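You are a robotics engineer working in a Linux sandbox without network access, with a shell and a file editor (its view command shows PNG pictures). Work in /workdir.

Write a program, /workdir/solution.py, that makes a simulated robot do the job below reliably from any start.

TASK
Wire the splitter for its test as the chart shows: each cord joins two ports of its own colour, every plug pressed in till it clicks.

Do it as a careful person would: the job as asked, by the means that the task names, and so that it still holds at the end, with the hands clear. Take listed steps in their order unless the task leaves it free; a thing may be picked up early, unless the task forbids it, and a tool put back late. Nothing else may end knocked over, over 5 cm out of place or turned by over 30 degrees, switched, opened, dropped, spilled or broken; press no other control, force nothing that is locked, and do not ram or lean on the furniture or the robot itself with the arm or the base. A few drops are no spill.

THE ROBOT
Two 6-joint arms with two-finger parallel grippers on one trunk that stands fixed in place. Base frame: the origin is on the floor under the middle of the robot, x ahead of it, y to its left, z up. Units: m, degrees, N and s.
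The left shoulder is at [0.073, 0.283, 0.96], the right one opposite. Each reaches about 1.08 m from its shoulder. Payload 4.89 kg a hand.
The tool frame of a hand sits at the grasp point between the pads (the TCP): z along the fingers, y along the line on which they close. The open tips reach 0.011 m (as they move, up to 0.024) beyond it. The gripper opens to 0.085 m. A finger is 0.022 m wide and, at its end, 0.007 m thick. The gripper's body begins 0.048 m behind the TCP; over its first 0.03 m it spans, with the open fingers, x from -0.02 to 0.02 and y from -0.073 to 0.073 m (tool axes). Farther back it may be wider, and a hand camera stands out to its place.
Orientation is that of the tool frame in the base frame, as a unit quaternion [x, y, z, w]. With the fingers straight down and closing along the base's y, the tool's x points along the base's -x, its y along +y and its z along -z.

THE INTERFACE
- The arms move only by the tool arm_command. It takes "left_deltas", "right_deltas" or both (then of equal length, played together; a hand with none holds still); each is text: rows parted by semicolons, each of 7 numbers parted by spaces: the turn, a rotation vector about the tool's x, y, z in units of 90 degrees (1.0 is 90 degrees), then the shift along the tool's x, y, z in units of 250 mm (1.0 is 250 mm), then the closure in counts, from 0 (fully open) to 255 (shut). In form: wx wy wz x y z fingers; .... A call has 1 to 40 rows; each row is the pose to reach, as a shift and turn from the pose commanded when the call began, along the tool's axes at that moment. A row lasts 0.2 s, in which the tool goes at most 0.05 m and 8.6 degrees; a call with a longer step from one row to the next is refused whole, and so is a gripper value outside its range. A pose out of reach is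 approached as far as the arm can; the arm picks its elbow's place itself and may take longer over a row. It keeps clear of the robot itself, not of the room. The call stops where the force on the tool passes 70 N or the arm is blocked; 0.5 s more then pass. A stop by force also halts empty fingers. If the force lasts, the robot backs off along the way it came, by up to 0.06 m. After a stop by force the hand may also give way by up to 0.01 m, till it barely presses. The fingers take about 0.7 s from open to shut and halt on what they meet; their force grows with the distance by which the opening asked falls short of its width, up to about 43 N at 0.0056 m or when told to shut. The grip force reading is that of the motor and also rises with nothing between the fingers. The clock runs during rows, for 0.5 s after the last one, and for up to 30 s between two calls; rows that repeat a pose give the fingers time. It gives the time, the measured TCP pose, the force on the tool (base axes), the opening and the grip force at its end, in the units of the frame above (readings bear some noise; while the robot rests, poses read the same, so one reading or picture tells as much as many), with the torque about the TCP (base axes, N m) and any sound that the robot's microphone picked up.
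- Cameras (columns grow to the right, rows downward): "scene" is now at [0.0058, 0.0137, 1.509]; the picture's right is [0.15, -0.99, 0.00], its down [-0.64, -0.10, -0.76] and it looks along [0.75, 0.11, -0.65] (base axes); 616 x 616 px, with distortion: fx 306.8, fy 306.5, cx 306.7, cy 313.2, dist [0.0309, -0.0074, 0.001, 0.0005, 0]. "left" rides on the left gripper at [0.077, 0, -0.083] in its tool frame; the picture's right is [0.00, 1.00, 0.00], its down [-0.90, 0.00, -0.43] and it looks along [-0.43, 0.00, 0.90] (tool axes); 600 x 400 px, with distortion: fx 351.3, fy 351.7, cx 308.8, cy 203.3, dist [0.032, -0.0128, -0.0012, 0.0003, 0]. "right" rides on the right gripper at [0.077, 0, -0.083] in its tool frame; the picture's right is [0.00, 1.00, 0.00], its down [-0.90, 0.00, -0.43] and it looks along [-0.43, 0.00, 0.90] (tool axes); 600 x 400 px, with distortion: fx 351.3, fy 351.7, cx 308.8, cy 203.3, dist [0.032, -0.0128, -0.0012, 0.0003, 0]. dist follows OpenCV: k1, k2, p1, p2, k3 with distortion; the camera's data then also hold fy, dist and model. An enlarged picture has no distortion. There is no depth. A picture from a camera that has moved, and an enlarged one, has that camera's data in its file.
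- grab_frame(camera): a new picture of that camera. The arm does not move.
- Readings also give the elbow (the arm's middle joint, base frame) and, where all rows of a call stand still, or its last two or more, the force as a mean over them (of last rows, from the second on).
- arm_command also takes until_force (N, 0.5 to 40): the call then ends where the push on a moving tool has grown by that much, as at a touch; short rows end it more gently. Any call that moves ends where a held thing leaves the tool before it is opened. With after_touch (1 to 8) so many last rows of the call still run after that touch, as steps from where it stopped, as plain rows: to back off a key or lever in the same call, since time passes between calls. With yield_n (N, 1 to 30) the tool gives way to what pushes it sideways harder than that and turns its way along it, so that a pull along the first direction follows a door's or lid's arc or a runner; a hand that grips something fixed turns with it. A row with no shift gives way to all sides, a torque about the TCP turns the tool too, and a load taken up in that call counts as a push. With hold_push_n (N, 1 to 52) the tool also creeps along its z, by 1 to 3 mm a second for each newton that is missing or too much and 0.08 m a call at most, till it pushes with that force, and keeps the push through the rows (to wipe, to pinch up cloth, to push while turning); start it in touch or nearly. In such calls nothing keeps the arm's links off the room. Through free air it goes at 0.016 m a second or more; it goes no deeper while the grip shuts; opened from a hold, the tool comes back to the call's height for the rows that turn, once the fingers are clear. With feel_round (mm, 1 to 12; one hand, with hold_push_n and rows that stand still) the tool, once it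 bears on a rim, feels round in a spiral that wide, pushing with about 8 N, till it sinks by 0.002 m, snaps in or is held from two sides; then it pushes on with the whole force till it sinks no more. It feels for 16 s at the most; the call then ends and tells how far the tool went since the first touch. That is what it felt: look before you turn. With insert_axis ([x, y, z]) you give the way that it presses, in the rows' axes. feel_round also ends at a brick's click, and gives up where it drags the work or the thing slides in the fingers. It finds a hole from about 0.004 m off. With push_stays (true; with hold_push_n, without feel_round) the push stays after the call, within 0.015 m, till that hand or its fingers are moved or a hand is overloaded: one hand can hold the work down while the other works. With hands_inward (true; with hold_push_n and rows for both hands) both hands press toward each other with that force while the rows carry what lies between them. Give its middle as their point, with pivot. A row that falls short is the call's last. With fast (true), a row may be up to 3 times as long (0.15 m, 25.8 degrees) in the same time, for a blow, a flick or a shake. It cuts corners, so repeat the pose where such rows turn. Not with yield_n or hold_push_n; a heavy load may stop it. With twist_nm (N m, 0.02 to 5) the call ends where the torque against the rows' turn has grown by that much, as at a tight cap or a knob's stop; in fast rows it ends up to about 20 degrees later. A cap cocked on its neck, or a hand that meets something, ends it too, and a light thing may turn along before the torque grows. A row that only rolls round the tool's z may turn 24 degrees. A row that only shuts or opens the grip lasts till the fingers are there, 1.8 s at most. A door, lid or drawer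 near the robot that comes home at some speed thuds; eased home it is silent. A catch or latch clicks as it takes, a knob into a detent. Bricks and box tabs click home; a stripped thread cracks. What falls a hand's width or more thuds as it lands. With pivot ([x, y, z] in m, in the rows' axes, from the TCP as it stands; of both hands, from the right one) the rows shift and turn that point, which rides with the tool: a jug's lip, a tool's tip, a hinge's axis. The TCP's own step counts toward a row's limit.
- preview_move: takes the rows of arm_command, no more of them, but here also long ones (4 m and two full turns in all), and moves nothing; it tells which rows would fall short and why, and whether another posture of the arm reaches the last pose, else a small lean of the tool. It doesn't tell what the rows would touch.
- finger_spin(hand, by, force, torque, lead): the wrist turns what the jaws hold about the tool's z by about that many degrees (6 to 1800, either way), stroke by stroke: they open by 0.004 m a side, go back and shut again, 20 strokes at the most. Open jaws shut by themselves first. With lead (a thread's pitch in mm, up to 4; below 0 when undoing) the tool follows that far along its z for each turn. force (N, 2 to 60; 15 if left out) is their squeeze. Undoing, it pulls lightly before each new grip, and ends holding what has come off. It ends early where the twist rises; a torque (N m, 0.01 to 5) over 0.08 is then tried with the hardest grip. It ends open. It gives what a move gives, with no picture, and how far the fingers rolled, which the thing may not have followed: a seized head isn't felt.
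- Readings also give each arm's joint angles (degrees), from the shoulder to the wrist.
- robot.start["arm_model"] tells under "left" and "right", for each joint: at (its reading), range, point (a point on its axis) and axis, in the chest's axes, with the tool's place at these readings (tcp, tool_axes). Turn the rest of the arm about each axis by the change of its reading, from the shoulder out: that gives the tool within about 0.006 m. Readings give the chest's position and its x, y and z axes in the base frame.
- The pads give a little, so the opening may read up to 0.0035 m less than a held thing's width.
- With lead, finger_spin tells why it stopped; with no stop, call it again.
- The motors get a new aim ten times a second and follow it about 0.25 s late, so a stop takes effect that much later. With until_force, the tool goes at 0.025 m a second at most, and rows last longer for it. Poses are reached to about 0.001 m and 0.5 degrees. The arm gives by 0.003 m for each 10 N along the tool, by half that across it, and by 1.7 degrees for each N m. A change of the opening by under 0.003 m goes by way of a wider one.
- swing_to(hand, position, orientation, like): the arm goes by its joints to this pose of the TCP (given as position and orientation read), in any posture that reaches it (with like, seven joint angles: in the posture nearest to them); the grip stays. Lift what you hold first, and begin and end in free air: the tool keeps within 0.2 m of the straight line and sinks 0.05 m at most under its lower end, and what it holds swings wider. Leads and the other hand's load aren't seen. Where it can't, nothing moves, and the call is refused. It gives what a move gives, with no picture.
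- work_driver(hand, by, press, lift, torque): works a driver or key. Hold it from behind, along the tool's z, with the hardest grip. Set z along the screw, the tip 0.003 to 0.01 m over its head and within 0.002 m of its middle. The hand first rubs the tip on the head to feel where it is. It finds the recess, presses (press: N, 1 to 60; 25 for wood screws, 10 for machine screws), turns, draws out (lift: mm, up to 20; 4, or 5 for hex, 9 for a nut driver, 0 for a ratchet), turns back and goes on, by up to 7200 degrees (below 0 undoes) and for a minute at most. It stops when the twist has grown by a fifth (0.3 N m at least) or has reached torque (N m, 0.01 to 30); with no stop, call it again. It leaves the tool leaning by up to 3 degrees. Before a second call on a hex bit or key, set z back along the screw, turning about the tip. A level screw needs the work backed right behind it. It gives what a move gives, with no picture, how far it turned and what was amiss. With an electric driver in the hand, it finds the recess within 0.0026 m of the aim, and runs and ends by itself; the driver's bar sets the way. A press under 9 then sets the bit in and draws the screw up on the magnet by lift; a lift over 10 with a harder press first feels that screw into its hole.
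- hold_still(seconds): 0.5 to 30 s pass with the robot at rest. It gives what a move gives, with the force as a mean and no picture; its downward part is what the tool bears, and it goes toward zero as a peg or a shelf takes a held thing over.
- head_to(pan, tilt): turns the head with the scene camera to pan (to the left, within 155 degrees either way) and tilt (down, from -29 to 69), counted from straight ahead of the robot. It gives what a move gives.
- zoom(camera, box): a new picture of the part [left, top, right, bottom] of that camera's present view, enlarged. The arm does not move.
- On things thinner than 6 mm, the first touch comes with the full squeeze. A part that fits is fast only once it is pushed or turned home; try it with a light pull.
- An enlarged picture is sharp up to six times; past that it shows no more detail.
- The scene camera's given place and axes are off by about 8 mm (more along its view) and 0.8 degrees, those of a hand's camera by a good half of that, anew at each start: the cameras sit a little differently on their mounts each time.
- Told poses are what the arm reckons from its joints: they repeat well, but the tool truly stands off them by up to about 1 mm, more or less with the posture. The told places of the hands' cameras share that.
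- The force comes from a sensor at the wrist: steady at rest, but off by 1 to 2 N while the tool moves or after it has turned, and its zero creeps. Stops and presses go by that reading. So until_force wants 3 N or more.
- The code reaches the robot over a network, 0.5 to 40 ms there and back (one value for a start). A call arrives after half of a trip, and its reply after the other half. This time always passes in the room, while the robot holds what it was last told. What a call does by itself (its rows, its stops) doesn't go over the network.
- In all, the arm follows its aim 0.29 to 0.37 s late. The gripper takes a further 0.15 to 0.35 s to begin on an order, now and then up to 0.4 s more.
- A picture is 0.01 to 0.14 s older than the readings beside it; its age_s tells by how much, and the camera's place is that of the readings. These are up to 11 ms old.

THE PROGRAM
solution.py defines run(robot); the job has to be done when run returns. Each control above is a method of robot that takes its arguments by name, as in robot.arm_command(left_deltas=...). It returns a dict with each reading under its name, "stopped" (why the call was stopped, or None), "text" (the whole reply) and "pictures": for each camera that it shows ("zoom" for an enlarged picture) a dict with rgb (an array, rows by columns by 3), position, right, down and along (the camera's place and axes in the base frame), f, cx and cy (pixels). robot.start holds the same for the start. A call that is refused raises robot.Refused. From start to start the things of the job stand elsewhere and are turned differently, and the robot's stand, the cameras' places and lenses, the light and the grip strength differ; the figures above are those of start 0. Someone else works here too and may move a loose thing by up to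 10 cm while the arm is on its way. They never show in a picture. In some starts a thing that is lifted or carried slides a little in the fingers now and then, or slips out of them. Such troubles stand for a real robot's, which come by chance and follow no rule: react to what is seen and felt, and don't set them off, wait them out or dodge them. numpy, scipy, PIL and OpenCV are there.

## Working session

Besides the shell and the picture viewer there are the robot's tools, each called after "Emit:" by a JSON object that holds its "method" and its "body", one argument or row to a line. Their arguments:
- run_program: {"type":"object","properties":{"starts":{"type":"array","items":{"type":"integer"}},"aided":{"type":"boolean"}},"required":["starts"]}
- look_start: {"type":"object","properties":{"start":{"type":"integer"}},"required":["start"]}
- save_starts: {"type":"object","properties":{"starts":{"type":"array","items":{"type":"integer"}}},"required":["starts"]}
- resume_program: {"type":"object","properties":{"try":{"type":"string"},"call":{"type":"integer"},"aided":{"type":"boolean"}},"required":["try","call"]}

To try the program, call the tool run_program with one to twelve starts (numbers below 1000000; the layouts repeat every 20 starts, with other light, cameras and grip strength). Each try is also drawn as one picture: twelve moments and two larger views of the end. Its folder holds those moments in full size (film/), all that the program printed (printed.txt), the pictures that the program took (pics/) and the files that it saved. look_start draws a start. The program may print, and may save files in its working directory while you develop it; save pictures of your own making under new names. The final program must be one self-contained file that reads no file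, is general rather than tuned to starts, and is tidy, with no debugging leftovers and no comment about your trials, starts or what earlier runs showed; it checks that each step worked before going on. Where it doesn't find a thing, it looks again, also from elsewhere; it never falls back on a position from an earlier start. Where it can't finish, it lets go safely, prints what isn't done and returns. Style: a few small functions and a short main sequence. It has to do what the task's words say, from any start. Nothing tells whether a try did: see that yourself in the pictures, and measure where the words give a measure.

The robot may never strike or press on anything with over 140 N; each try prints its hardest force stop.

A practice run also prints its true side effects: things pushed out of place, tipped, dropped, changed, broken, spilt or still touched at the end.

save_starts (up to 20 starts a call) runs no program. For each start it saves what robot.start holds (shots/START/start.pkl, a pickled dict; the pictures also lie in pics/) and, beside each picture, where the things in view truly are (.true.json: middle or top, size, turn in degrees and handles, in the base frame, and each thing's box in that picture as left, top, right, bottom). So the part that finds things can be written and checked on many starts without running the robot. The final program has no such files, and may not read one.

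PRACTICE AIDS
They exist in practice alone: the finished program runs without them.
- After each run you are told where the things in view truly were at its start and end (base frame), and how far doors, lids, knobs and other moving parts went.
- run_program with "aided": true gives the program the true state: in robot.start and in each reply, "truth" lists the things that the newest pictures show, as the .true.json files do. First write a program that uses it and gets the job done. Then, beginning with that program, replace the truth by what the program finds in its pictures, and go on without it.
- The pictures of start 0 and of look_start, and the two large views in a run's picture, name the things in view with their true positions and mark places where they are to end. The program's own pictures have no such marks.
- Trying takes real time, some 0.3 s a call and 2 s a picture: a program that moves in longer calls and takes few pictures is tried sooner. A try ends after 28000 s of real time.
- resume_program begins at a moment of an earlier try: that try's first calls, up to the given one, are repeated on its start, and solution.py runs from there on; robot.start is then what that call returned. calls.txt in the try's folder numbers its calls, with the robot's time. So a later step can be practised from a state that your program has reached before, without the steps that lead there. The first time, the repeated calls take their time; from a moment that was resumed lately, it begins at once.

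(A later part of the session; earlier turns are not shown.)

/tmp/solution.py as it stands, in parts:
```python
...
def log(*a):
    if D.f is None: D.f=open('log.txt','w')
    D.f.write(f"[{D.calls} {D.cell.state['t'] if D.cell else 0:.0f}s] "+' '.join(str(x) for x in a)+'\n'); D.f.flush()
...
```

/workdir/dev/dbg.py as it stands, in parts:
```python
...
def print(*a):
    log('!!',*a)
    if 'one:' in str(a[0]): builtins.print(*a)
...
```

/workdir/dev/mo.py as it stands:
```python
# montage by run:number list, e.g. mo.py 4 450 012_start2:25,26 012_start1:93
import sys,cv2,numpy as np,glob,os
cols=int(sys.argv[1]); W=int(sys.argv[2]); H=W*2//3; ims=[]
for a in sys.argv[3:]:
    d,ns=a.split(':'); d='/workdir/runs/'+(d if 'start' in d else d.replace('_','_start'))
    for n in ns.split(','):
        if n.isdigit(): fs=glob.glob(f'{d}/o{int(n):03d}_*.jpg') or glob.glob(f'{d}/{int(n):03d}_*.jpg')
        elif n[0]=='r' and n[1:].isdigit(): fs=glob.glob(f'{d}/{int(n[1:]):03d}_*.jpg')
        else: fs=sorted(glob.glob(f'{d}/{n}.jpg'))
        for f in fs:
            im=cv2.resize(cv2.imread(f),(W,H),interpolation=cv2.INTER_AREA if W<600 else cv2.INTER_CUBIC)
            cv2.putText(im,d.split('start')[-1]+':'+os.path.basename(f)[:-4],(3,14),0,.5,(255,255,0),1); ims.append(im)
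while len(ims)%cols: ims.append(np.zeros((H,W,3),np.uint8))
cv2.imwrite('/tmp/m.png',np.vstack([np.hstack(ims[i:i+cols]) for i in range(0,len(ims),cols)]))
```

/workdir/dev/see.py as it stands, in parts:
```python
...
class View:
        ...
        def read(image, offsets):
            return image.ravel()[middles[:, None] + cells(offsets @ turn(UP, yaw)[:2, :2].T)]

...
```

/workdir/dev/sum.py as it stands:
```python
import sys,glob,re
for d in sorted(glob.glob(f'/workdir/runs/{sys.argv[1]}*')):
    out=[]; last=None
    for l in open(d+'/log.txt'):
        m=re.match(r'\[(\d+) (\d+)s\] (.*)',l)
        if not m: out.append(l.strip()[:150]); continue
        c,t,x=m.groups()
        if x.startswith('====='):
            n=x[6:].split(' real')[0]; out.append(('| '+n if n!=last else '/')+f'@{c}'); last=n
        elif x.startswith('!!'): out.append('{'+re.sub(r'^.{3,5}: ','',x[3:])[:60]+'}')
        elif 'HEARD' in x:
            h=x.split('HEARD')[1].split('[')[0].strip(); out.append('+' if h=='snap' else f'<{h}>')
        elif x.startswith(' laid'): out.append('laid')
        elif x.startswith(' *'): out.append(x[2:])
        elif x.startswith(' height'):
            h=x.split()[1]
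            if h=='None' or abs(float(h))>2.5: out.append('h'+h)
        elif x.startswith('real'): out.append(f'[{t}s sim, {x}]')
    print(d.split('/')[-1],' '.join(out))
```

Emit:
{"method": "run_program", "body": {
  "starts": [0,2,4,9,14,15,17,19]
}}

```text
start 0: the program ran to its end; ended at 1260 s after 746 calls; force stops 0; side effects: none; picture: runs/019_start0/film.png
truly, at the start (base frame, m): yellow test cord middle [0.611, 0.271, 0.742]; yellow test plug middle [0.632, 0.144, 0.745], turned 164.0 degrees; yellow test plug middle [0.666, 0.155, 0.745], turned 172.0 degrees; yellow test cord middle [0.72, 0.355, 0.743]; yellow test plug middle [0.684, 0.235, 0.745], turned -89.0 degrees; yellow test plug middle [0.726, 0.224, 0.745], turned -97.0 degrees; blue test cord middle [0.775, -0.036, 0.742]; blue test plug middle [0.776, 0.093, 0.745], turned 127.0 degrees; blue test plug middle [0.811, 0.087, 0.745], turned 143.0 degrees; orange test cord middle [0.658, -0.159, 0.742]; orange test plug middle [0.647, -0.031, 0.745], turned 88.0 degrees; orange test plug middle [0.683, -0.033, 0.745], turned 80.0 degrees; green test cord middle [0.742, -0.103, 0.742]; green test plug middle [0.748, 0.025, 0.745], turned 78.0 degrees; green test plug middle [0.783, 0.018, 0.745], turned 79.0 degrees; brown test cord middle [0.708, 0.276, 0.742]
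truly, at the end (base frame, m): yellow test cord middle [0.863, 0.291, 0.808]; yellow test plug middle [0.917, 0.199, 0.813], turned -90.0 degrees; yellow test plug middle [0.918, 0.294, 0.813], turned -75.0 degrees; yellow test cord middle [0.823, 0.271, 0.795]; yellow test plug middle [0.872, 0.282, 0.813], turned -75.0 degrees; yellow test plug middle [0.869, 0.199, 0.813], turned 90.0 degrees; blue test cord middle [0.879, 0.006, 0.809]; blue test plug middle [0.921, -0.013, 0.813], turned -95.0 degrees; blue test plug middle [0.917, 0.121, 0.813], turned 90.0 degrees; orange test cord middle [0.887, -0.009, 0.802]; orange test plug middle [0.918, -0.059, 0.813], turned -94.0 degrees; orange test plug middle [0.917, 0.075, 0.813], turned -90.0 degrees; green test cord middle [0.854, 0.01, 0.809]; green test plug middle [0.869, 0.121, 0.813], turned 90.0 degrees; green test plug middle [0.874, -0.009, 0.813], turned -95.0 degrees; brown test cord middle [0.855, 0.054, 0.805]
Done: all twelve plugs are seated.

start 2: the program ran to its end; ended at 1127 s after 677 calls; force stops 0; side effects: none; picture: runs/019_start2/film.png
truly, at the start (base frame, m): yellow test cord middle [0.597, 0.269, 0.739]; yellow test plug middle [0.648, 0.152, 0.745], turned -141.0 degrees; yellow test plug middle [0.678, 0.171, 0.745], turned -169.0 degrees; yellow test cord middle [0.709, 0.147, 0.742]; yellow test plug middle [0.661, 0.028, 0.745], turned 75.0 degrees; yellow test plug middle [0.696, 0.019, 0.745], turned 77.0 degrees; blue test cord middle [0.773, -0.248, 0.743]; blue test plug middle [0.775, -0.12, 0.745], turned -101.0 degrees; blue test plug middle [0.811, -0.125, 0.745], turned -101.0 degrees; orange test cord middle [0.777, -0.122,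 0.742]; orange test plug middle [0.744, 0.002, 0.745], turned 94.0 degrees; orange test plug middle [0.779, 0.006, 0.745], turned 92.0 degrees; green test cord middle [0.709, -0.251, 0.742]; green test plug middle [0.706, -0.112, 0.745], turned 94.0 degrees; green test plug middle [0.739, -0.139, 0.745], turned -82.0 degrees; brown test cord middle [0.769, 0.24, 0.742]
truly, at the end (base frame, m): yellow test cord middle [0.839, 0.142, 0.793]; yellow test plug middle [0.881, 0.179, 0.813], turned -82.0 degrees; yellow test plug middle [0.869, 0.099, 0.813], turned -90.0 degrees; yellow test cord middle [0.896, 0.146, 0.808]; yellow test plug middle [0.928, 0.186, 0.813], turned -82.0 degrees; yellow test plug middle [0.917, 0.099, 0.813], turned -90.0 degrees; blue test cord middle [0.879, -0.066, 0.807]; blue test plug middle [0.917, 0.021, 0.813], turned 90.0 degrees; blue test plug middle [0.929, -0.1, 0.813], turned -85.0 degrees; orange test cord middle [0.878, -0.122, 0.808]; orange test plug middle [0.933, -0.146, 0.813], turned -85.0 degrees; orange test plug middle [0.917, -0.025, 0.813], turned 90.0 degrees; green test cord middle [0.831, -0.077, 0.801]; green test plug middle [0.88, -0.104, 0.814], turned -84.0 degrees; green test plug middle [0.869, 0.021, 0.813], turned 90.0 degrees; brown test cord middle [0.827, -0.091, 0.794]
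Done: all twelve plugs are seated.

start 4: the program ran to its end; ended at 1245 s after 712 calls; force stops 0; side effects: none; picture: runs/019_start4/film.png
truly, at the start (base frame, m): yellow test cord middle [0.687, 0.107, 0.744]; yellow test plug middle [0.622, -0.002, 0.745], turned -43.0 degrees; yellow test plug middle [0.657, -0.019, 0.745], turned 26.0 degrees; yellow test cord middle [0.695, 0.178, 0.744]; yellow test plug middle [0.687, 0.051, 0.749], turned -78.0 degrees; yellow test plug middle [0.736, 0.053, 0.747], turned -164.0 degrees; blue test cord middle [0.79, -0.315, 0.743]; blue test plug middle [0.778, -0.188, 0.745], turned -93.0 degrees; blue test plug middle [0.814, -0.189, 0.745], turned 88.0 degrees; orange test cord middle [0.694, -0.356, 0.742]; orange test plug middle [0.632, -0.244, 0.745], turned 112.0 degrees; orange test plug middle [0.666, -0.231, 0.745], turned 104.0 degrees; green test cord middle [0.731, -0.24, 0.742]; green test plug middle [0.65, -0.14, 0.745], turned 121.0 degrees; green test plug middle [0.681, -0.122, 0.745], turned 118.0 degrees; brown test cord middle [0.711, 0.068, 0.742]
truly, at the end (base frame, m): yellow test cord middle [0.872, 0.04, 0.796]; yellow test plug middle [0.868, -0.001, 0.813], turned 90.0 degrees; yellow test plug middle [0.856, 0.074, 0.813], turned -87.0 degrees; yellow test cord middle [0.871, 0.077, 0.81]; yellow test plug middle [0.917, -0.001, 0.813], turned 90.0 degrees; yellow test plug middle [0.904, 0.077, 0.813], turned -87.0 degrees; blue test cord middle [0.909, -0.18, 0.8]; blue test plug middle [0.961, -0.202, 0.813], turned -91.0 degrees; blue test plug middle [0.917, -0.079, 0.813], turned -90.0 degrees; orange test cord middle [0.899, -0.229,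 0.805]; orange test plug middle [0.96, -0.248, 0.813], turned -91.0 degrees; orange test plug middle [0.917, -0.125, 0.813], turned 90.0 degrees; green test cord middle [0.884, -0.181, 0.815]; green test plug middle [0.869, -0.079, 0.813], turned 90.0 degrees; green test plug middle [0.913, -0.201, 0.813], turned -91.0 degrees; brown test cord middle [0.881, -0.15, 0.81]
Done: all twelve plugs are seated.

start 9: the program ran to its end; ended at 1383 s after 796 calls; force stops 0; side effects: none; picture: runs/019_start9/film.png
truly, at the start (base frame, m): yellow test cord middle [0.708, 0.171, 0.743]; yellow test plug middle [0.634, 0.065, 0.745], turned 15.0 degrees; yellow test plug middle [0.666, 0.052, 0.745], turned -94.0 degrees; yellow test cord middle [0.736, 0.177, 0.743]; yellow test plug middle [0.709, 0.053, 0.745], turned 125.0 degrees; yellow test plug middle [0.744, 0.049, 0.745], turned 60.0 degrees; blue test cord middle [0.799, -0.141, 0.742]; blue test plug middle [0.782, -0.014, 0.745], turned 131.0 degrees; blue test plug middle [0.817, -0.013, 0.745], turned 87.0 degrees; orange test cord middle [0.62, -0.268, 0.742]; orange test plug middle [0.632, -0.14, 0.745], turned 72.0 degrees; orange test plug middle [0.667, -0.149, 0.745], turned 68.0 degrees; green test cord middle [0.76, -0.146, 0.743]; green test plug middle [0.686, -0.055, 0.745], turned 17.0 degrees; green test plug middle [0.708, -0.019, 0.745], turned 118.0 degrees; brown test cord middle [0.791, 0.19, 0.742]
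truly, at the end (base frame, m): yellow test cord middle [0.839, 0.149, 0.798]; yellow test plug middle [0.866, 0.094, 0.813], turned 91.0 degrees; yellow test plug middle [0.847, 0.184, 0.815], turned 87.0 degrees; yellow test cord middle [0.851, 0.162, 0.8]; yellow test plug middle [0.896, 0.182, 0.813], turned -93.0 degrees; yellow test plug middle [0.915, 0.095, 0.813], turned 91.0 degrees; blue test cord middle [0.882, -0.061, 0.81]; blue test plug middle [0.908, -0.116, 0.813], turned -90.0 degrees; blue test plug middle [0.916, 0.017, 0.813], turned -89.0 degrees; orange test cord middle [0.89, -0.104, 0.81]; orange test plug middle [0.917, -0.029, 0.813], turned 91.0 degrees; orange test plug middle [0.908, -0.162, 0.813], turned -90.0 degrees; green test cord middle [0.836, -0.065, 0.796]; green test plug middle [0.868, 0.016, 0.813], turned 91.0 degrees; green test plug middle [0.86, -0.116, 0.813], turned -90.0 degrees; brown test cord middle [0.892, -0.051, 0.824]
Done: all twelve plugs are seated.

start 14: the program ran to its end; ended at 1217 s after 711 calls; force stops 0; side effects: none; picture: runs/019_start14/film.png
truly, at the start (base frame, m): yellow test cord middle [0.584, 0.069, 0.734]; yellow test plug middle [0.629, -0.05, 0.745], turned -75.0 degrees; yellow test plug middle [0.66, -0.032, 0.745], turned -146.0 degrees; yellow test cord middle [0.704, 0.195, 0.742]; yellow test plug middle [0.702, 0.067, 0.745], turned 98.0 degrees; yellow test plug middle [0.738, 0.072, 0.745], turned 90.0 degrees; blue test cord middle [0.741, -0.24, 0.742]; blue test plug middle [0.773, -0.117, 0.745], turned -137.0 degrees; blue test plug middle [0.807, -0.13, 0.745], turned 60.0 degrees; orange test cord middle [0.715, -0.164, 0.742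]; orange test plug middle [0.717, -0.032, 0.745], turned 45.0 degrees; orange test plug middle [0.751, -0.045, 0.745], turned -83.0 degrees; green test cord middle [0.739, -0.325, 0.743]; green test plug middle [0.751, -0.199, 0.745], turned 44.0 degrees; green test plug middle [0.786, -0.205, 0.745], turned 84.0 degrees; brown test cord middle [0.796, 0.096, 0.742]
truly, at the end (base frame, m): yellow test cord middle [0.852, 0.084, 0.795]; yellow test plug middle [0.877, 0.145, 0.813], turned 79.0 degrees; yellow test plug middle [0.869, 0.049, 0.813], turned -90.0 degrees; yellow test cord middle [0.888, 0.124, 0.798]; yellow test plug middle [0.924, 0.136, 0.813], turned -101.0 degrees; yellow test plug middle [0.917, 0.049, 0.813], turned -90.0 degrees; blue test cord middle [0.896, -0.109, 0.795]; blue test plug middle [0.922, -0.16, 0.813], turned -85.0 degrees; blue test plug middle [0.917, -0.029, 0.813], turned 90.0 degrees; orange test cord middle [0.897, -0.163, 0.808]; orange test plug middle [0.926, -0.206, 0.813], turned -85.0 degrees; orange test plug middle [0.917, -0.075, 0.813], turned -90.0 degrees; green test cord middle [0.84, -0.104, 0.799]; green test plug middle [0.869, -0.029, 0.813], turned 90.0 degrees; green test plug middle [0.874, -0.164, 0.813], turned -85.0 degrees; brown test cord middle [0.881, -0.099, 0.815]
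Done: all twelve plugs are seated.

start 15: the program ran to its end; ended at 1390 s after 792 calls; force stops 0; side effects: none; picture: runs/019_start15/film.png
truly, at the start (base frame, m): yellow test cord middle [0.679, 0.3, 0.743]; yellow test plug middle [0.634, 0.18, 0.745], turned 88.0 degrees; yellow test plug middle [0.671, 0.173, 0.745], turned 99.0 degrees; yellow test cord middle [0.657, 0.354, 0.743]; yellow test plug middle [0.7, 0.24, 0.746], turned -52.0 degrees; yellow test plug middle [0.744, 0.252, 0.745], turned 135.0 degrees; blue test cord middle [0.797, -0.028, 0.742]; blue test plug middle [0.77, 0.098, 0.745], turned 95.0 degrees; blue test plug middle [0.806, 0.1, 0.745], turned 87.0 degrees; orange test cord middle [0.586, -0.088, 0.736]; orange test plug middle [0.625, 0.034, 0.745], turned -57.0 degrees; orange test plug middle [0.658, 0.018, 0.745], turned -21.0 degrees; green test cord middle [0.594, -0.023, 0.738]; green test plug middle [0.638, 0.097, 0.745], turned -53.0 degrees; green test plug middle [0.669, 0.08, 0.745], turned -11.0 degrees; brown test cord middle [0.775, 0.308, 0.742]
truly, at the end (base frame, m): yellow test cord middle [0.902, 0.263, 0.811]; yellow test plug middle [0.93, 0.294, 0.813], turned -90.0 degrees; yellow test plug middle [0.911, 0.208, 0.813], turned -89.0 degrees; yellow test cord middle [0.851, 0.268, 0.799]; yellow test plug middle [0.863, 0.208, 0.813], turned 91.0 degrees; yellow test plug middle [0.882, 0.294, 0.813], turned 90.0 degrees; blue test cord middle [0.894, 0.023, 0.8]; blue test plug middle [0.933, -0.005, 0.813], turned -87.0 degrees; blue test plug middle [0.912, 0.13, 0.813], turned -89.0 degrees; orange test cord middle [0.887, -0.008, 0.799]; orange test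 plug middle [0.913, 0.084, 0.813], turned 91.0 degrees; orange test plug middle [0.936, -0.051, 0.813], turned -87.0 degrees; green test cord middle [0.865, 0.016, 0.802]; green test plug middle [0.886, -0.008, 0.813], turned -87.0 degrees; green test plug middle [0.864, 0.13, 0.813], turned -90.0 degrees; brown test cord middle [0.852, 0.042, 0.798]
Done: all twelve plugs are seated.

start 17: the program ran to its end; ended at 1223 s after 725 calls; force stops 0; side effects: none; picture: runs/019_start17/film.png
truly, at the start (base frame, m): yellow test cord middle [0.671, 0.196, 0.742]; yellow test plug middle [0.619, 0.079, 0.745], turned 74.0 degrees; yellow test plug middle [0.653, 0.068, 0.745], turned 88.0 degrees; yellow test cord middle [0.759, 0.128, 0.742]; yellow test plug middle [0.733, 0.003, 0.745], turned 33.0 degrees; yellow test plug middle [0.769, 0.001, 0.745], turned 15.0 degrees; blue test cord middle [0.747, -0.198, 0.743]; blue test plug middle [0.771, -0.071, 0.745], turned -106.0 degrees; blue test plug middle [0.804, -0.083, 0.745], turned 82.0 degrees; orange test cord middle [0.632, -0.225, 0.742]; orange test plug middle [0.621, -0.097, 0.745], turned 87.0 degrees; orange test plug middle [0.657, -0.099, 0.745], turned 80.0 degrees; green test cord middle [0.734, -0.198, 0.743]; green test plug middle [0.7, -0.074, 0.745], turned 132.0 degrees; green test plug middle [0.736, -0.07, 0.745], turned -142.0 degrees; brown test cord middle [0.729, 0.211, 0.743]
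truly, at the end (base frame, m): yellow test cord middle [0.865, 0.15, 0.794]; yellow test plug middle [0.869, 0.099, 0.813], turned 89.0 degrees; yellow test plug middle [0.858, 0.19, 0.813], turned -102.0 degrees; yellow test cord middle [0.88, 0.191, 0.813]; yellow test plug middle [0.905, 0.181, 0.813], turned -101.0 degrees; yellow test plug middle [0.917, 0.099, 0.813], turned 90.0 degrees; blue test cord middle [0.885, -0.082, 0.805]; blue test plug middle [0.917, -0.101, 0.813], turned -87.0 degrees; blue test plug middle [0.917, 0.021, 0.813], turned -90.0 degrees; orange test cord middle [0.878, -0.119, 0.812]; orange test plug middle [0.919, -0.147, 0.813], turned -87.0 degrees; orange test plug middle [0.917, -0.025, 0.813], turned 90.0 degrees; green test cord middle [0.851, -0.09, 0.813]; green test plug middle [0.869, -0.103, 0.813], turned -87.0 degrees; green test plug middle [0.869, 0.021, 0.813], turned -90.0 degrees; brown test cord middle [0.852, -0.079, 0.803]
Done: all twelve plugs are seated.

start 19: the program ran to its end; ended at 1067 s after 649 calls; force stops 0; side effects: none; picture: runs/019_start19/film.png
truly, at the start (base frame, m): yellow test cord middle [0.754, 0.082, 0.744]; yellow test plug middle [0.742, -0.045, 0.745], turned -126.0 degrees; yellow test plug middle [0.777, -0.044, 0.745], turned -168.0 degrees; yellow test cord middle [0.725, 0.075, 0.742]; yellow test plug middle [0.662, -0.037, 0.745], turned 133.0 degrees; yellow test plug middle [0.696, -0.05, 0.745], turned 114.0 degrees; blue test cord middle [0.792, -0.288, 0.742]; blue test plug middle [0.785, -0.16, 0.745], turned 86.0 degrees; blue test plug middle [0.821, -0.163, 0.745], turned 78.0 degrees; orange test cord middle [0.598, -0.238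, 0.74]; orange test plug middle [0.634, -0.115, 0.745], turned -122.0 degrees; orange test plug middle [0.667, -0.13, 0.745], turned -15.0 degrees; green test cord middle [0.714, -0.257, 0.742]; green test plug middle [0.701, -0.13, 0.745], turned 89.0 degrees; green test plug middle [0.737, -0.131, 0.745], turned 81.0 degrees; brown test cord middle [0.791, 0.177, 0.742]
truly, at the end (base frame, m): yellow test cord middle [0.88, 0.087, 0.81]; yellow test plug middle [0.917, 0.139, 0.813], turned -86.0 degrees; yellow test plug middle [0.921, 0.049, 0.813], turned 92.0 degrees; yellow test cord middle [0.824, 0.112, 0.797]; yellow test plug middle [0.869, 0.136, 0.813], turned -86.0 degrees; yellow test plug middle [0.873, 0.047, 0.813], turned 92.0 degrees; blue test cord middle [0.872, -0.12, 0.804]; blue test plug middle [0.93, -0.151, 0.813], turned -88.0 degrees; blue test plug middle [0.923, -0.029, 0.813], turned 92.0 degrees; orange test cord middle [0.878, -0.164, 0.807]; orange test plug middle [0.932, -0.196, 0.813], turned -88.0 degrees; orange test plug middle [0.925, -0.075, 0.813], turned 92.0 degrees; green test cord middle [0.854, -0.142, 0.804]; green test plug middle [0.882, -0.152, 0.813], turned -88.0 degrees; green test plug middle [0.875, -0.031, 0.813], turned -88.0 degrees; brown test cord middle [0.854, -0.099, 0.802]
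Done: all twelve plugs are seated.
```

```bash
cd /workdir && cp dev/job.py dev/job_v4.py && cp dev/see.py dev/see_v4.py && cp dev/kin.py dev/kin_v4.py; python3 dev/sum.py 019; sort -k2 -n /tmp/mon.txt | tail -2; sort -k3 -n /tmp/mon.txt | tail -1
```

```text
019_start0 | 1310@28 + | IN A@70 {the yellow plug can't be grasped where it lies} /@105 reloc {something is in the way of the left hand} /@156 + | CH 1@218 + | OUT 1@284 + | CH 2@322 nomouth + | OUT 2@388 + | CH 4@426 + | OUT 4@492 rear l + | CH 3@539 + | OUT 3@581 rear r + | 1550@628 + | IN B@670 + {all twelve plugs are seated.} [1260s sim, real 1685]
019_start14 | 1310@28 + | IN A@70 rear l + | CH 1@138 + | OUT 1@202 + | CH 2@240 + | OUT 2@304 + | CH 4@342 + | OUT 4@406 rear l + | CH 3@453 {the green plug can't be grasped where it lies} /@462 {the green plug can't be grasped where it lies} /@471 reloc w8.5 laid /@504 + | OUT 3@546 rear l + | 1550@593 + | IN B@635 + {all twelve plugs are seated.} [1217s sim, real 1689]
019_start15 | 1310@28 + | IN A@73 rear l + | CH 1@153 + | OUT 1@219 + | CH 2@257 {the orange plug can't be grasped where it lies} /@268 nomouth + | OUT 2@334 rear r + | CH 4@381 + | OUT 4@447 + | CH 3@485 {the green plug can't be grasped where it lies} /@499 + | OUT 3@544 rear r + | 1550@591 {the yellow plug can't be grasped where it lies} /@602 {the yellow plug can't be grasped where it lies} /@613 reloc w2.0 laid /@648 rear l + | IN B@707 rear r box splitter 0.56 (0.9,-6.5) 0.5 + {all twelve plugs are seated.} [1390s sim, real 1792]
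019_start17 | 1310@28 + | IN A@70 reloc w6.0 laid /@124 + | CH 1@183 + | OUT 1@249 rear l + | CH 2@296 nomouth + | OUT 2@360 rear r + | CH 4@407 nomouth + tr175  | OUT 4@471 + | CH 3@509 nomouth + | OUT 3@551 rear r + h-2.6 | 1550@598 nomouth + | IN B@640 rear r + {all twelve plugs are seated.} [1223s sim, real 1694]
019_start19 | 1310@28 + | IN A@70 + | CH 1@129 + | OUT 1@194 + | CH 2@232 + | OUT 2@296 nomouth + | CH 4@334 + | OUT 4@398 nomouth + | CH 3@436 + | OUT 3@478 rear r + | 1550@525 + | IN B@567 nomouth + {all twelve plugs are seated.} [1067s sim, real 1580]
019_start2 | 1310@28 + | IN A@73 rear r + | CH 1@141 {the blue plug can't be grasped where it lies} /@152 + | OUT 1@216 rear l + | CH 2@263 + | OUT 2@327 + | CH 4@365 + | OUT 4@429 + h-2.8 | CH 3@467 + | OUT 3@509 + | 1550@547 + | IN B@589 rear r nomouth + {all twelve plugs are seated.} [1127s sim, real 1648]
019_start4 | 1310@26 {the yellow plug isn't where it was seen} /@36 high {stopped in row 1 (right hand): the held thing left the tool;} /@58 high + | IN A@100 rear l + | CH 1@170 + | OUT 1@232 rear r + | CH 2@285 + | OUT 2@349 + | CH 4@385 nomouth + | OUT 4@449 + | CH 3@487 nomouth + | OUT 3@529 {stopped in row 6 (left hand): the held thing left the tool; } /@547 + | 1550@585 + | IN B@627 rear r + {all twelve plugs are seated.} [1245s sim, real 1665]
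019_start9 | 1310@32 + | IN A@74 reloc w10.1 laid /@131 reloc w4.3 laid /@185 + | CH 1@244 + h-3.2 | OUT 1@308 rear l + | CH 2@355 + | OUT 2@419 rear l + | CH 4@466 + | OUT 4@530 nomouth + h-2.8 | CH 3@568 + | OUT 3@610 rear l + | 1550@657 + | IN B@711 rear r + {all twelve plugs are seated.} [1383s sim, real 1927]sort: cannot read: /tmp/mon.txt: No such file or directory
sort: cannot read: /tmp/mon.txt: No such file or directory
```

```bash
cd /workdir && grep -h "height\|HEARD" runs/019_start9/log.txt | sed 's/stopped in row.*HEARD/HEARD/' | grep -v "  fit" | cut -c1-110 | tail -24; ls runs/019_start9/ | grep -v "jpg\|pkl"; ls runs/019_start9/film | head -20
```

```text
[504 856s]    cmd ['left_deltas'] HEARD snap ['ince the first touch: [-0.0004, 0.0, -0.0078]']
[508 864s]  height -1.8 CH 4
[564 954s]    cmd ['right_deltas'] HEARD snap ['e the first touch: [-0.0007, 0.0001, -0.0073]']
[568 964s]  height -2.8 OUT 4
[606 1031s]    cmd ['right_deltas'] HEARD snap ['e the first touch: [-0.0007, 0.0001, -0.0073]']
[610 1040s]  height -2.1 CH 3
[653 1115s]    cmd ['left_deltas'] HEARD snap [' the first touch: [-0.0008, -0.0003, -0.0079]']
[657 1124s]  height -1.8 OUT 3
[707 1230s]    cmd ['left_deltas'] HEARD snap [' the first touch: [-0.0014, -0.0003, -0.0062]']
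[711 1246s]  height -0.7 1550
[754 1323s]    cmd ['right_deltas'] HEARD snap [' the first touch: [-0.0014, -0.0014, -0.0085]']
[758 1345s]  height -1.9 IN B
[761 1348s]  height -1.7 CH 2
[764 1351s]  height -1.8 CH 4
[767 1353s]  height -1.3 CH 1
[770 1355s]  height -2.5 CH 3
[773 1359s]  height -1.7 OUT 4
[776 1362s]  height -0.7 OUT 2
[779 1368s]  height -0.6 OUT 3
[782 1370s]  height 0.7 OUT 1
[785 1373s]  height -2.1 IN B
[788 1375s]  height -0.8 IN A
[791 1377s]  height -1.2 1310
[794 1379s]  height 0.3 1550
calls.txt
film
film.png
log.txt
pics
printed.txt
solution.py
00_0s.png
01_35s.png
02_96s.png
03_143s.png
04_212s.png
05_332s.png
06_465s.png
07_723s.png
08_846s.png
09_994s.png
10_1225s.png
11_1383s.png
```

```bash
cd /workdir && grep -n "^\[\(69[0-9]\|70[0-9]\|71[01]\|794\) " runs/019_start9/log.txt | cut -c1-230; grep -h "HEARD snap" runs/019*/log.txt | sed 's/.*touch: \[//; s/\].*//' | awk -F, '{printf "%.1f\n", -$3*1000}' | sort -n | tr '\n' ' '; echo; grep -h "HEARD snap" runs/019*/log.txt | sed 's/.*hand): //; s/;.*//' | sort | uniq -c; ls runs/019_start9/ | grep "^o.*height" | tail -22 | tr '\n' ' '
```

```text
299:[690 1188s]   box source 0.98 (0.0,0.0) -0.2
300:[693 1192s]   mouth 238_1550_aim_l (-0.7,0.2,0.0)
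301:[700 1219s]   fit 240_1550_measure_hold_r 0.58 (-0.8,0.2,1.0) [ 0. -1.  0.] (765.7,184.6,900.7) z[-0.02  0.    1.  ] 
302:[700 1219s]  hold left 0.0101 tool in plug (-13.9,-0.2,37.4) z[ 0.67 -0.   -0.74] (12.3,27.1)
303:[702 1224s]   box source 0.97 (0.0,0.0) -1.2
304:[705 1228s]   mouth 242_1550_aim_l (-1.7,0.5,0.0)
305:[707 1230s]    cmd ['left_deltas'] stopped in row 3 (left hand): it sank and bears again, or is held from two sides; the commanded pose is now the measured one HEARD snap [' the first touch: [-0.0014, -0.0003, -0.0062]']
306:[711 1246s]   fit 243_1550_height_in_port_l 0.65 (0.1,0.3,-0.7) [ 1. -1. -0.] (847.9,185.2,792.3) z[-0.01 -0.02  1.  ] 
307:[711 1246s]   fit 243_1550_height_in_port_l 0.56 (-0.4,0.4,-3.5) [ 1. -1.  0.] (847.5,185.4,793.6) z[-0.01 -0.02  1.  ] 
308:[711 1246s]   fit 243_1550_height_in_port_l 0.43 (-0.1,0.0,-0.5) [ 0. -0. -0.] (847.8,185.0,800.6) z[-0.   -0.01  1.  ] 
309:[711 1246s]  height -0.7 1550
310:[711 1246s] ===== IN B real 1759
381:[794 1379s]   fit 269_INB_height_in_port_l 0.65 (0.0,0.0,-0.5) [ 1. -1. -0.] (847.9,185.0,792.6) z[-0.01 -0.02  1.  ] 
382:[794 1379s]   fit 269_INB_height_in_port_l 0.65 (-0.4,0.2,-3.7) [ 1. -1. -0.] (847.4,185.2,793.4) z[-0.01 -0.01  1.  ] 
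383:[794 1379s]   fit 269_INB_height_in_port_l 0.45 (-0.1,-0.1,-0.1) [ 0. -0. -0.] (847.8,184.8,801.0) z[-0. -0.  1.] 
384:[794 1379s]  height 0.3 1550
6.2 6.5 6.6 7.3 7.3 7.3 7.3 7.3 7.4 7.5 7.5 7.5 7.5 7.6 7.6 7.6 7.6 7.7 7.7 7.7 7.7 7.7 7.7 7.7 7.8 7.8 7.8 7.8 7.8 7.8 7.8 7.8 7.8 7.8 7.8 7.8 7.8 7.9 7.9 7.9 7.9 7.9 7.9 7.9 7.9 7.9 7.9 7.9 7.9 7.9 7.9 7.9 7.9 8.0 8.0 8.0 8.0 8.0 8.0 8.0 8.0 8.0 8.0 8.0 8.0 8.0 8.0 8.1 8.1 8.1 8.1 8.1 8.1 8.1 8.1 8.1 8.1 8.1 8.1 8.1 8.1 8.2 8.2 8.2 8.3 8.3 8.5 8.5 8.6 8.6 9.7 9.7 10.1 10.1 10.2 10.7 
     96 it sank and bears again, or is held from two sides
o106_CH1_height_in_port_r.jpg o129_OUT1_height_in_port_l.jpg o142_CH2_height_in_port_r.jpg o165_OUT2_height_in_port_l.jpg o178_CH4_height_in_port_l.jpg o199_OUT4_height_in_port_r.jpg o212_CH3_height_in_port_r.jpg o226_OUT3_height_in_port_l.jpg o243_1550_height_in_port_l.jpg o257_INB_height_in_port_r.jpg o258_INB_height_in_port_r.jpg o259_INB_height_in_port_r.jpg o260_INB_height_in_port_r.jpg o261_INB_height_in_port_r.jpg o262_INB_height_in_port_r.jpg o263_INB_height_in_port_r.jpg o264_INB_height_in_port_l.jpg o265_INB_height_in_port_l.jpg o266_INB_height_in_port_l.jpg o267_INB_height_in_port_l.jpg o268_INB_height_in_port_l.jpg o269_INB_height_in_port_l.jpg 
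```

```bash
cd /workdir && grep -n "^\[\(68[0-9]\|69[0-9]\) " runs/019_start9/log.txt | cut -c1-230; sed -n 690,712p runs/019_start9/calls.txt | cut -c1-60 | tr '\n' '|'; python3 dev/mo.py 3 600 019_9:r238,r242,r269,r268,r267,end
```

```text
296:[684 1177s]  landed (670.0,-80.0)
297:[688 1184s]   fit 236_1550_measure_hold_r 0.61 (-0.9,0.7,-0.4) [ 0. 14. -0.] (765.0,186.2,900.7) z[ 0.24 -0.01  0.97] 
298:[688 1184s]  hold left 0.0101 tool in plug (-15.5,-0.0,38.1) z[ 0.69 -0.   -0.72] (13.1,28.4)
299:[690 1188s]   box source 0.98 (0.0,0.0) -0.2
300:[693 1192s]   mouth 238_1550_aim_l (-0.7,0.2,0.0)
690 1188.2 s grab_frame|691 1190.1 s arm_command|692 1192.4 s arm_command|693 1192.4 s zoom|694 1194.3 s arm_command|695 1212.0 s arm_command|696 1213.7 s arm_command|697 1215.0 s arm_command|698 1218.7 s arm_command|699 1218.8 s zoom|700 1218.8 s zoom|701 1223.5 s arm_command|702 1223.6 s grab_frame|703 1225.5 s arm_command|704 1227.8 s arm_command|705 1227.8 s zoom|706 1230.5 s arm_command|707 1241.6 s arm_command|708 1242.9 s arm_command|709 1244.8 s arm_command|710 1246.5 s arm_command|711 1246.5 s zoom|712 1249.8 s arm_command|
```

View /tmp/m.png

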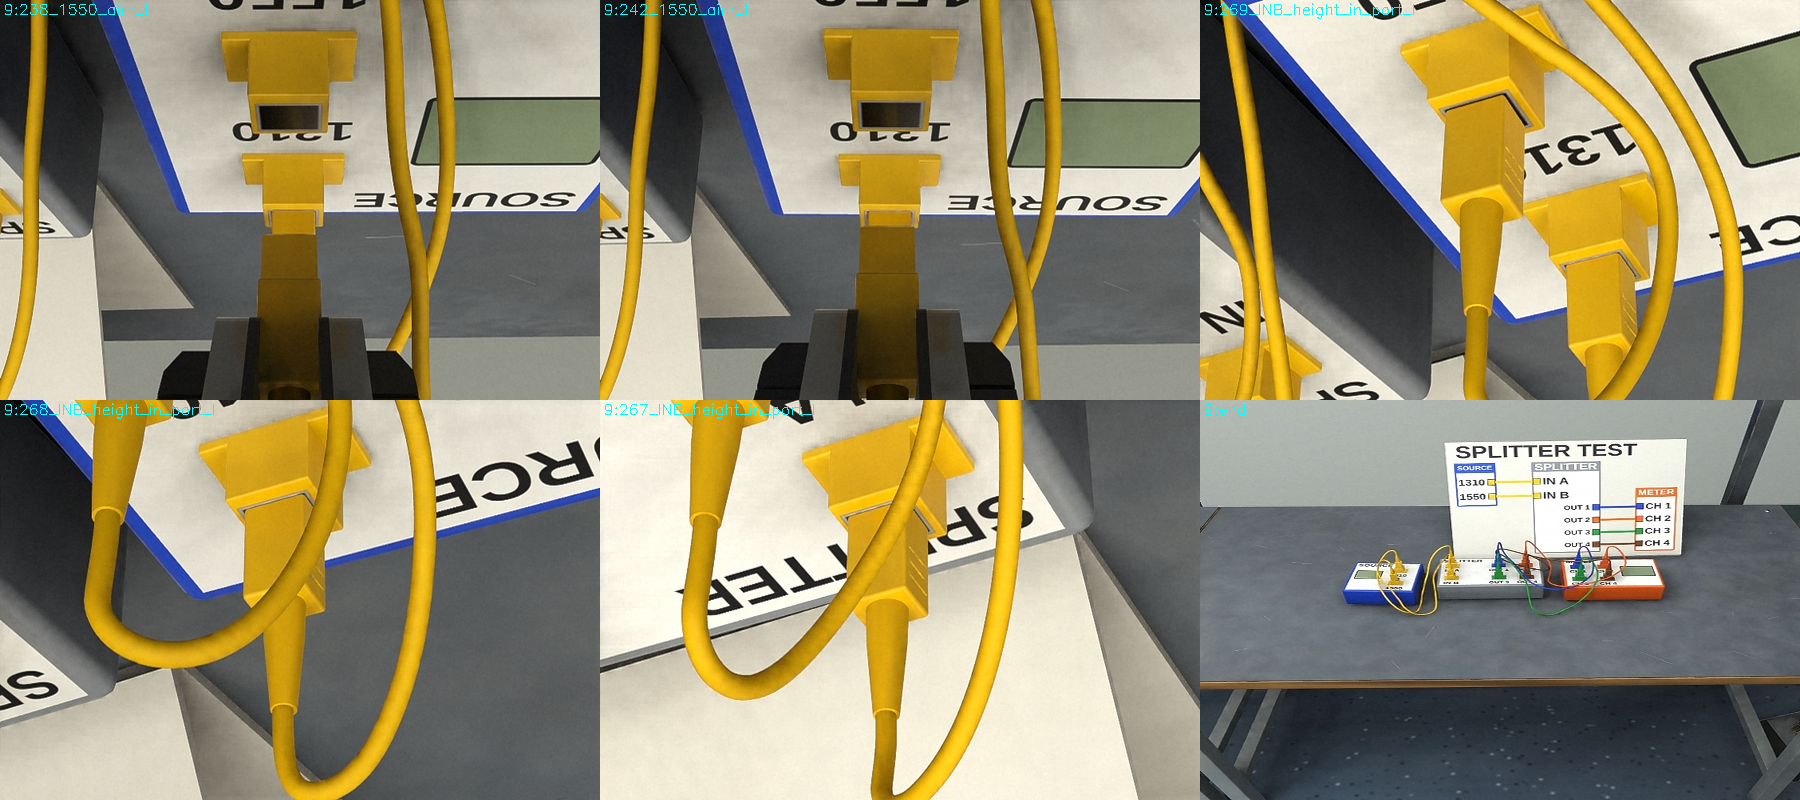

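```bash
cd /workdir && for s in 0 9 17; do echo "--$s"; awk '/===== IN A/{f=1} /===== CH 1/{f=0} f' runs/019_start$s/log.txt | grep -v "  fit\|plan\|hold\|shut\|mouth\|box \|height\|HEARD" | cut -c1-150; grep -m1 landed runs/019_start$s/log.txt; done; grep -h "trace\|\*tr" runs/019*/log.txt | awk '{print $3,$4}' | sort | uniq -c | sort -k3 | tr '\n' ';'; grep "0.006[56]\]" runs/019*/log.txt | cut -c1-40
```

```text
--0
[70 118s] ===== IN A real 171
[76 124s]  plugs 30 ['(704.1,146.2,745.0)66', '(686.0,232.0,745.0)90', '(725.8,221.4,745.0)78']
[97 152s]  survey 031 039
[97 152s]   trace 455 (695.5,142.7,746.6)
[97 152s]  ours ['(704.1,146.2,745.0)']
[97 152s]  grasp right 0 4.85 (696.8,129.7,766.5) z[ 0.  0. -1.]
[104 166s]   lifts {0.0: 0.0025}
[104 166s] !! IN A: the yellow plug can't be grasped where it lies
[105 173s] ===== IN A real 221
[111 179s]  plugs 46 ['(704.1,146.2,745.0)66', '(686.0,232.0,745.0)90', '(725.8,219.9,745.0)78']
[132 208s]  survey 047 055
[132 208s]   trace 455 (698.2,141.4,748.1)
[132 208s]  ours ['(704.1,146.2,745.0)']
[132 208s]  grasp None
[132 208s]  *reloc
[153 237s]  survey 056 064
[153 237s]   trace 455 (701.9,140.7,746.9)
[153 237s]   trace 125 (769.4,276.3,749.4)
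[155 250s]    cmd ['left_deltas'] stopped in row 12 (left hand): the force on the tool changed by as much as was asked; the commanded pose now lies on
[155 253s] !! IN A: something is in the way of the left hand
[156 258s] ===== IN A real 304
[162 263s]  plugs 68 ['(704.1,144.7,745.0)66', '(684.5,232.0,745.0)90', '(725.8,221.4,745.0)78']
[183 292s]  survey 069 077
[183 292s]   trace 455 (699.7,142.9,751.9)
[183 292s]  ours ['(704.1,144.7,745.0)']
[183 292s]  grasp right 0 4.85 (696.8,128.2,766.5) z[ 0.  0. -1.]
[190 306s]   lifts {0.0: 0.0025}
[194 315s]  picked r -15 0.0084 (0.4,0.0,25.2) z[-1.   0.  -0.1]
[55 92s]  landed (670.0,70.0)
--9
[74 124s] ===== IN A real 195
[80 130s]  plugs 32 ['(674.7,144.1,745.0)24', '(700.3,172.2,745.0)18', '(793.5,190.5,745.0)0']
[101 160s]  survey 033 041
[101 160s]   trace 455 (784.0,199.5,752.5)
[101 160s]  ours []
[101 160s]  grasp None
[101 160s]  *reloc
[122 189s]  survey 042 050
[122 189s]   trace 455 (778.2,189.7,742.7)
[125 206s]  *w10.1
[131 216s]  laid (661.7,71.5) ('IN A', 0.0019999999999999567)
[131 216s] ===== IN A real 301
[134 221s]  plugs 53 ['(676.0,71.0,745.0)30', '(686.7,141.1,745.0)24', '(665.3,90.0,745.0)-132']
[155 253s]  survey 054 062
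[155 253s]   trace 455 (671.3,67.0,751.9)
[155 253s]  ours []
[155 253s]  grasp None
[155 253s]  *reloc
[176 282s]  survey 063 071
[176 282s]   trace 455 (666.9,65.0,745.2)
[179 299s]  *w4.3
[183 304s]    cmd ['left_deltas'] stopped in row 5 (left hand): the force on the tool changed by as much as was asked; the commanded pose now lies on 
[185 309s]  laid (692.4,207.2) ('IN A', 0.03199999999999996)
[185 309s] ===== IN A real 433
[188 315s]  plugs 74 ['(681.0,150.4,745.0)6', '(635.8,218.4,745.0)78', '(673.3,203.7,745.0)18']
[209 346s]  survey 075 083
[209 346s]   trace 455 (662.3,196.3,748.2)
[209 346s]  ours ['(673.3,203.7,745.0)']
[209 346s]  grasp right 0 4.85 (656.2,198.2,766.5) z[ 0.  0. -1.]
[216 360s]   lifts {0.0: 0.0025, 0.028: 0.0025}
[220 369s]  picked r -15 0.0086 (-0.1,0.0,21.4) z[-1.    0.   -0.01]
[59 99s]  landed (660.0,70.0)
--17
[70 124s] ===== IN A real 176
[73 127s]  plugs 28 ['(651.2,65.3,745.0)72', '(763.5,64.5,745.0)0', '(616.7,74.3,745.0)72']
[94 156s]  survey 029 037
[94 156s]   trace 455 (761.2,59.5,749.9)
[94 156s]  ours []
[94 156s]  grasp None
[94 156s]  *reloc
[115 185s]  survey 038 046
[115 185s]   trace 455 (760.9,56.0,749.0)
[118 200s]  *w6.0
[124 209s]  laid (742.2,12.9) ('IN A', 0.016999999999999956)
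[124 209s] ===== IN A real 263
[127 211s]  plugs 49 ['(719.5,6.5,745.0)30', '(651.2,65.3,745.0)72', '(619.3,75.9,745.0)78']
[148 240s]  survey 050 058
[148 240s]   trace 455 (715.8,4.5,740.2)
[148 240s]  ours ['(719.5,6.5,745.0)']
[148 240s]  grasp right 0 4.85 (703.9,-2.5,766.5) z[ 0.  0. -1.]
[155 256s]   lifts {0.0: 0.0025, 0.028: 0.0025}
[159 265s]  picked r 0 0.0084 (0.2,0.0,22.0) z[-1.    0.   -0.03]
[55 97s]  landed (730.0,0.0)
      1 *tr175 ;      5 trace 125;     40 trace 455;runs/019_start14/log.txt:[380 659s]    c
runs/019_start17/log.txt:[505 860s]    c
```

```bash
cd /workdir && cat > dev/t_land.py <<'E'
import re,glob,sys,numpy as np
for d in sorted(glob.glob(f'/workdir/runs/{sys.argv[1]}*')):
    L=open(d+'/log.txt').read().split('\n'); out=[]
    for i,l in enumerate(L):
        if 'landed' in l:
            s=np.array(eval(l.split('landed')[1]))
            for m in L[i:]:
                if ' plugs ' in m:
                    ps=[np.array(eval(x)[:2]) for x in re.findall(r"\([-\d.,]+\)",m)]
                    if ps: p=min(ps,key=lambda p:np.linalg.norm(p-s)); out.append(f'({s[0]:.0f},{s[1]:.0f})>({p[0]-s[0]:+.0f},{p[1]-s[1]:+.0f})')
                    break
    print(d[-7:],' '.join(out))
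E
python3 dev/t_land.py 019; python3 - <<'E'
import cv2,glob,numpy as np
fs=[sorted(glob.glob(f'/workdir/runs/019_start{s}/*_head.jpg'))[k] for s,k in ((0,0),(9,0),(17,0),(2,1),(4,2),(15,3))]
ims=[cv2.imread(f) for f in fs]; print([i.shape for i in ims])
ims=[cv2.resize(i,(900,int(900*i.shape[0]/i.shape[1]))) for i in ims]; H=max(i.shape[0] for i in ims)
ims=[cv2.copyMakeBorder(i,0,H-i.shape[0],0,0,0) for i in ims]
cv2.imwrite('/tmp/m.png',np.vstack([np.hstack(ims[i:i+2]) for i in (0,2,4)]))
E
```

```text
_start0 (670,70)>(+34,+76) (660,70)>(+60,+24) (660,70)>(+46,-79) (660,150)>(-18,+12) (660,-210)>(+28,-1) (730,-20)>(+47,+55)
start14 (660,210)>(+48,+37) (690,60)>(+26,+9) (700,40)>(+36,-82) (720,40)>(-4,+10) (700,70)>(+13,+15) (700,-90)>(-6,+47)
start15 (660,220)>(-12,+69) (680,-160)>(+29,-14) (660,-180)>(+55,-41) (660,-200)>(+4,+13) (660,-190)>(+16,+10) (670,50)>(+48,+76)
start17 (730,0)>(+34,+64) (660,-10)>(+20,+20) (730,0)>(+41,-63) (750,110)>(+13,-10) (660,-210)>(+45,-36) (750,-80)>(+32,+10)
start19 (660,210)>(+39,+59) (660,60)>(+35,+2) (660,-210)>(+20,-32) (660,-210)>(+16,-17) (660,-210)>(+26,-30) (660,-90)>(+30,+4)
_start2 (660,-10)>(+23,+15) (660,50)>(+19,-99) (660,40)>(-2,-69) (660,-30)>(+6,+31) (660,70)>(+33,-66) (670,-20)>(+13,-10)
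_start4 (660,210)>(+44,+22) (750,-130)>(-2,-38) (750,-130)>(+46,-20) (750,20)>(-2,+6) (740,30)>(+25,-79) (670,-150)>(+44,+82)
_start9 (660,70)>(+15,+74) (690,80)>(+26,+15) (680,60)>(+14,+4) (710,90)>(+13,-0) (660,90)>(+7,-23) (670,-80)>(+21,+57)
[(616, 616, 3), (616, 616, 3), (616, 616, 3), (616, 616, 3), (616, 616, 3), (616, 616, 3)]
```

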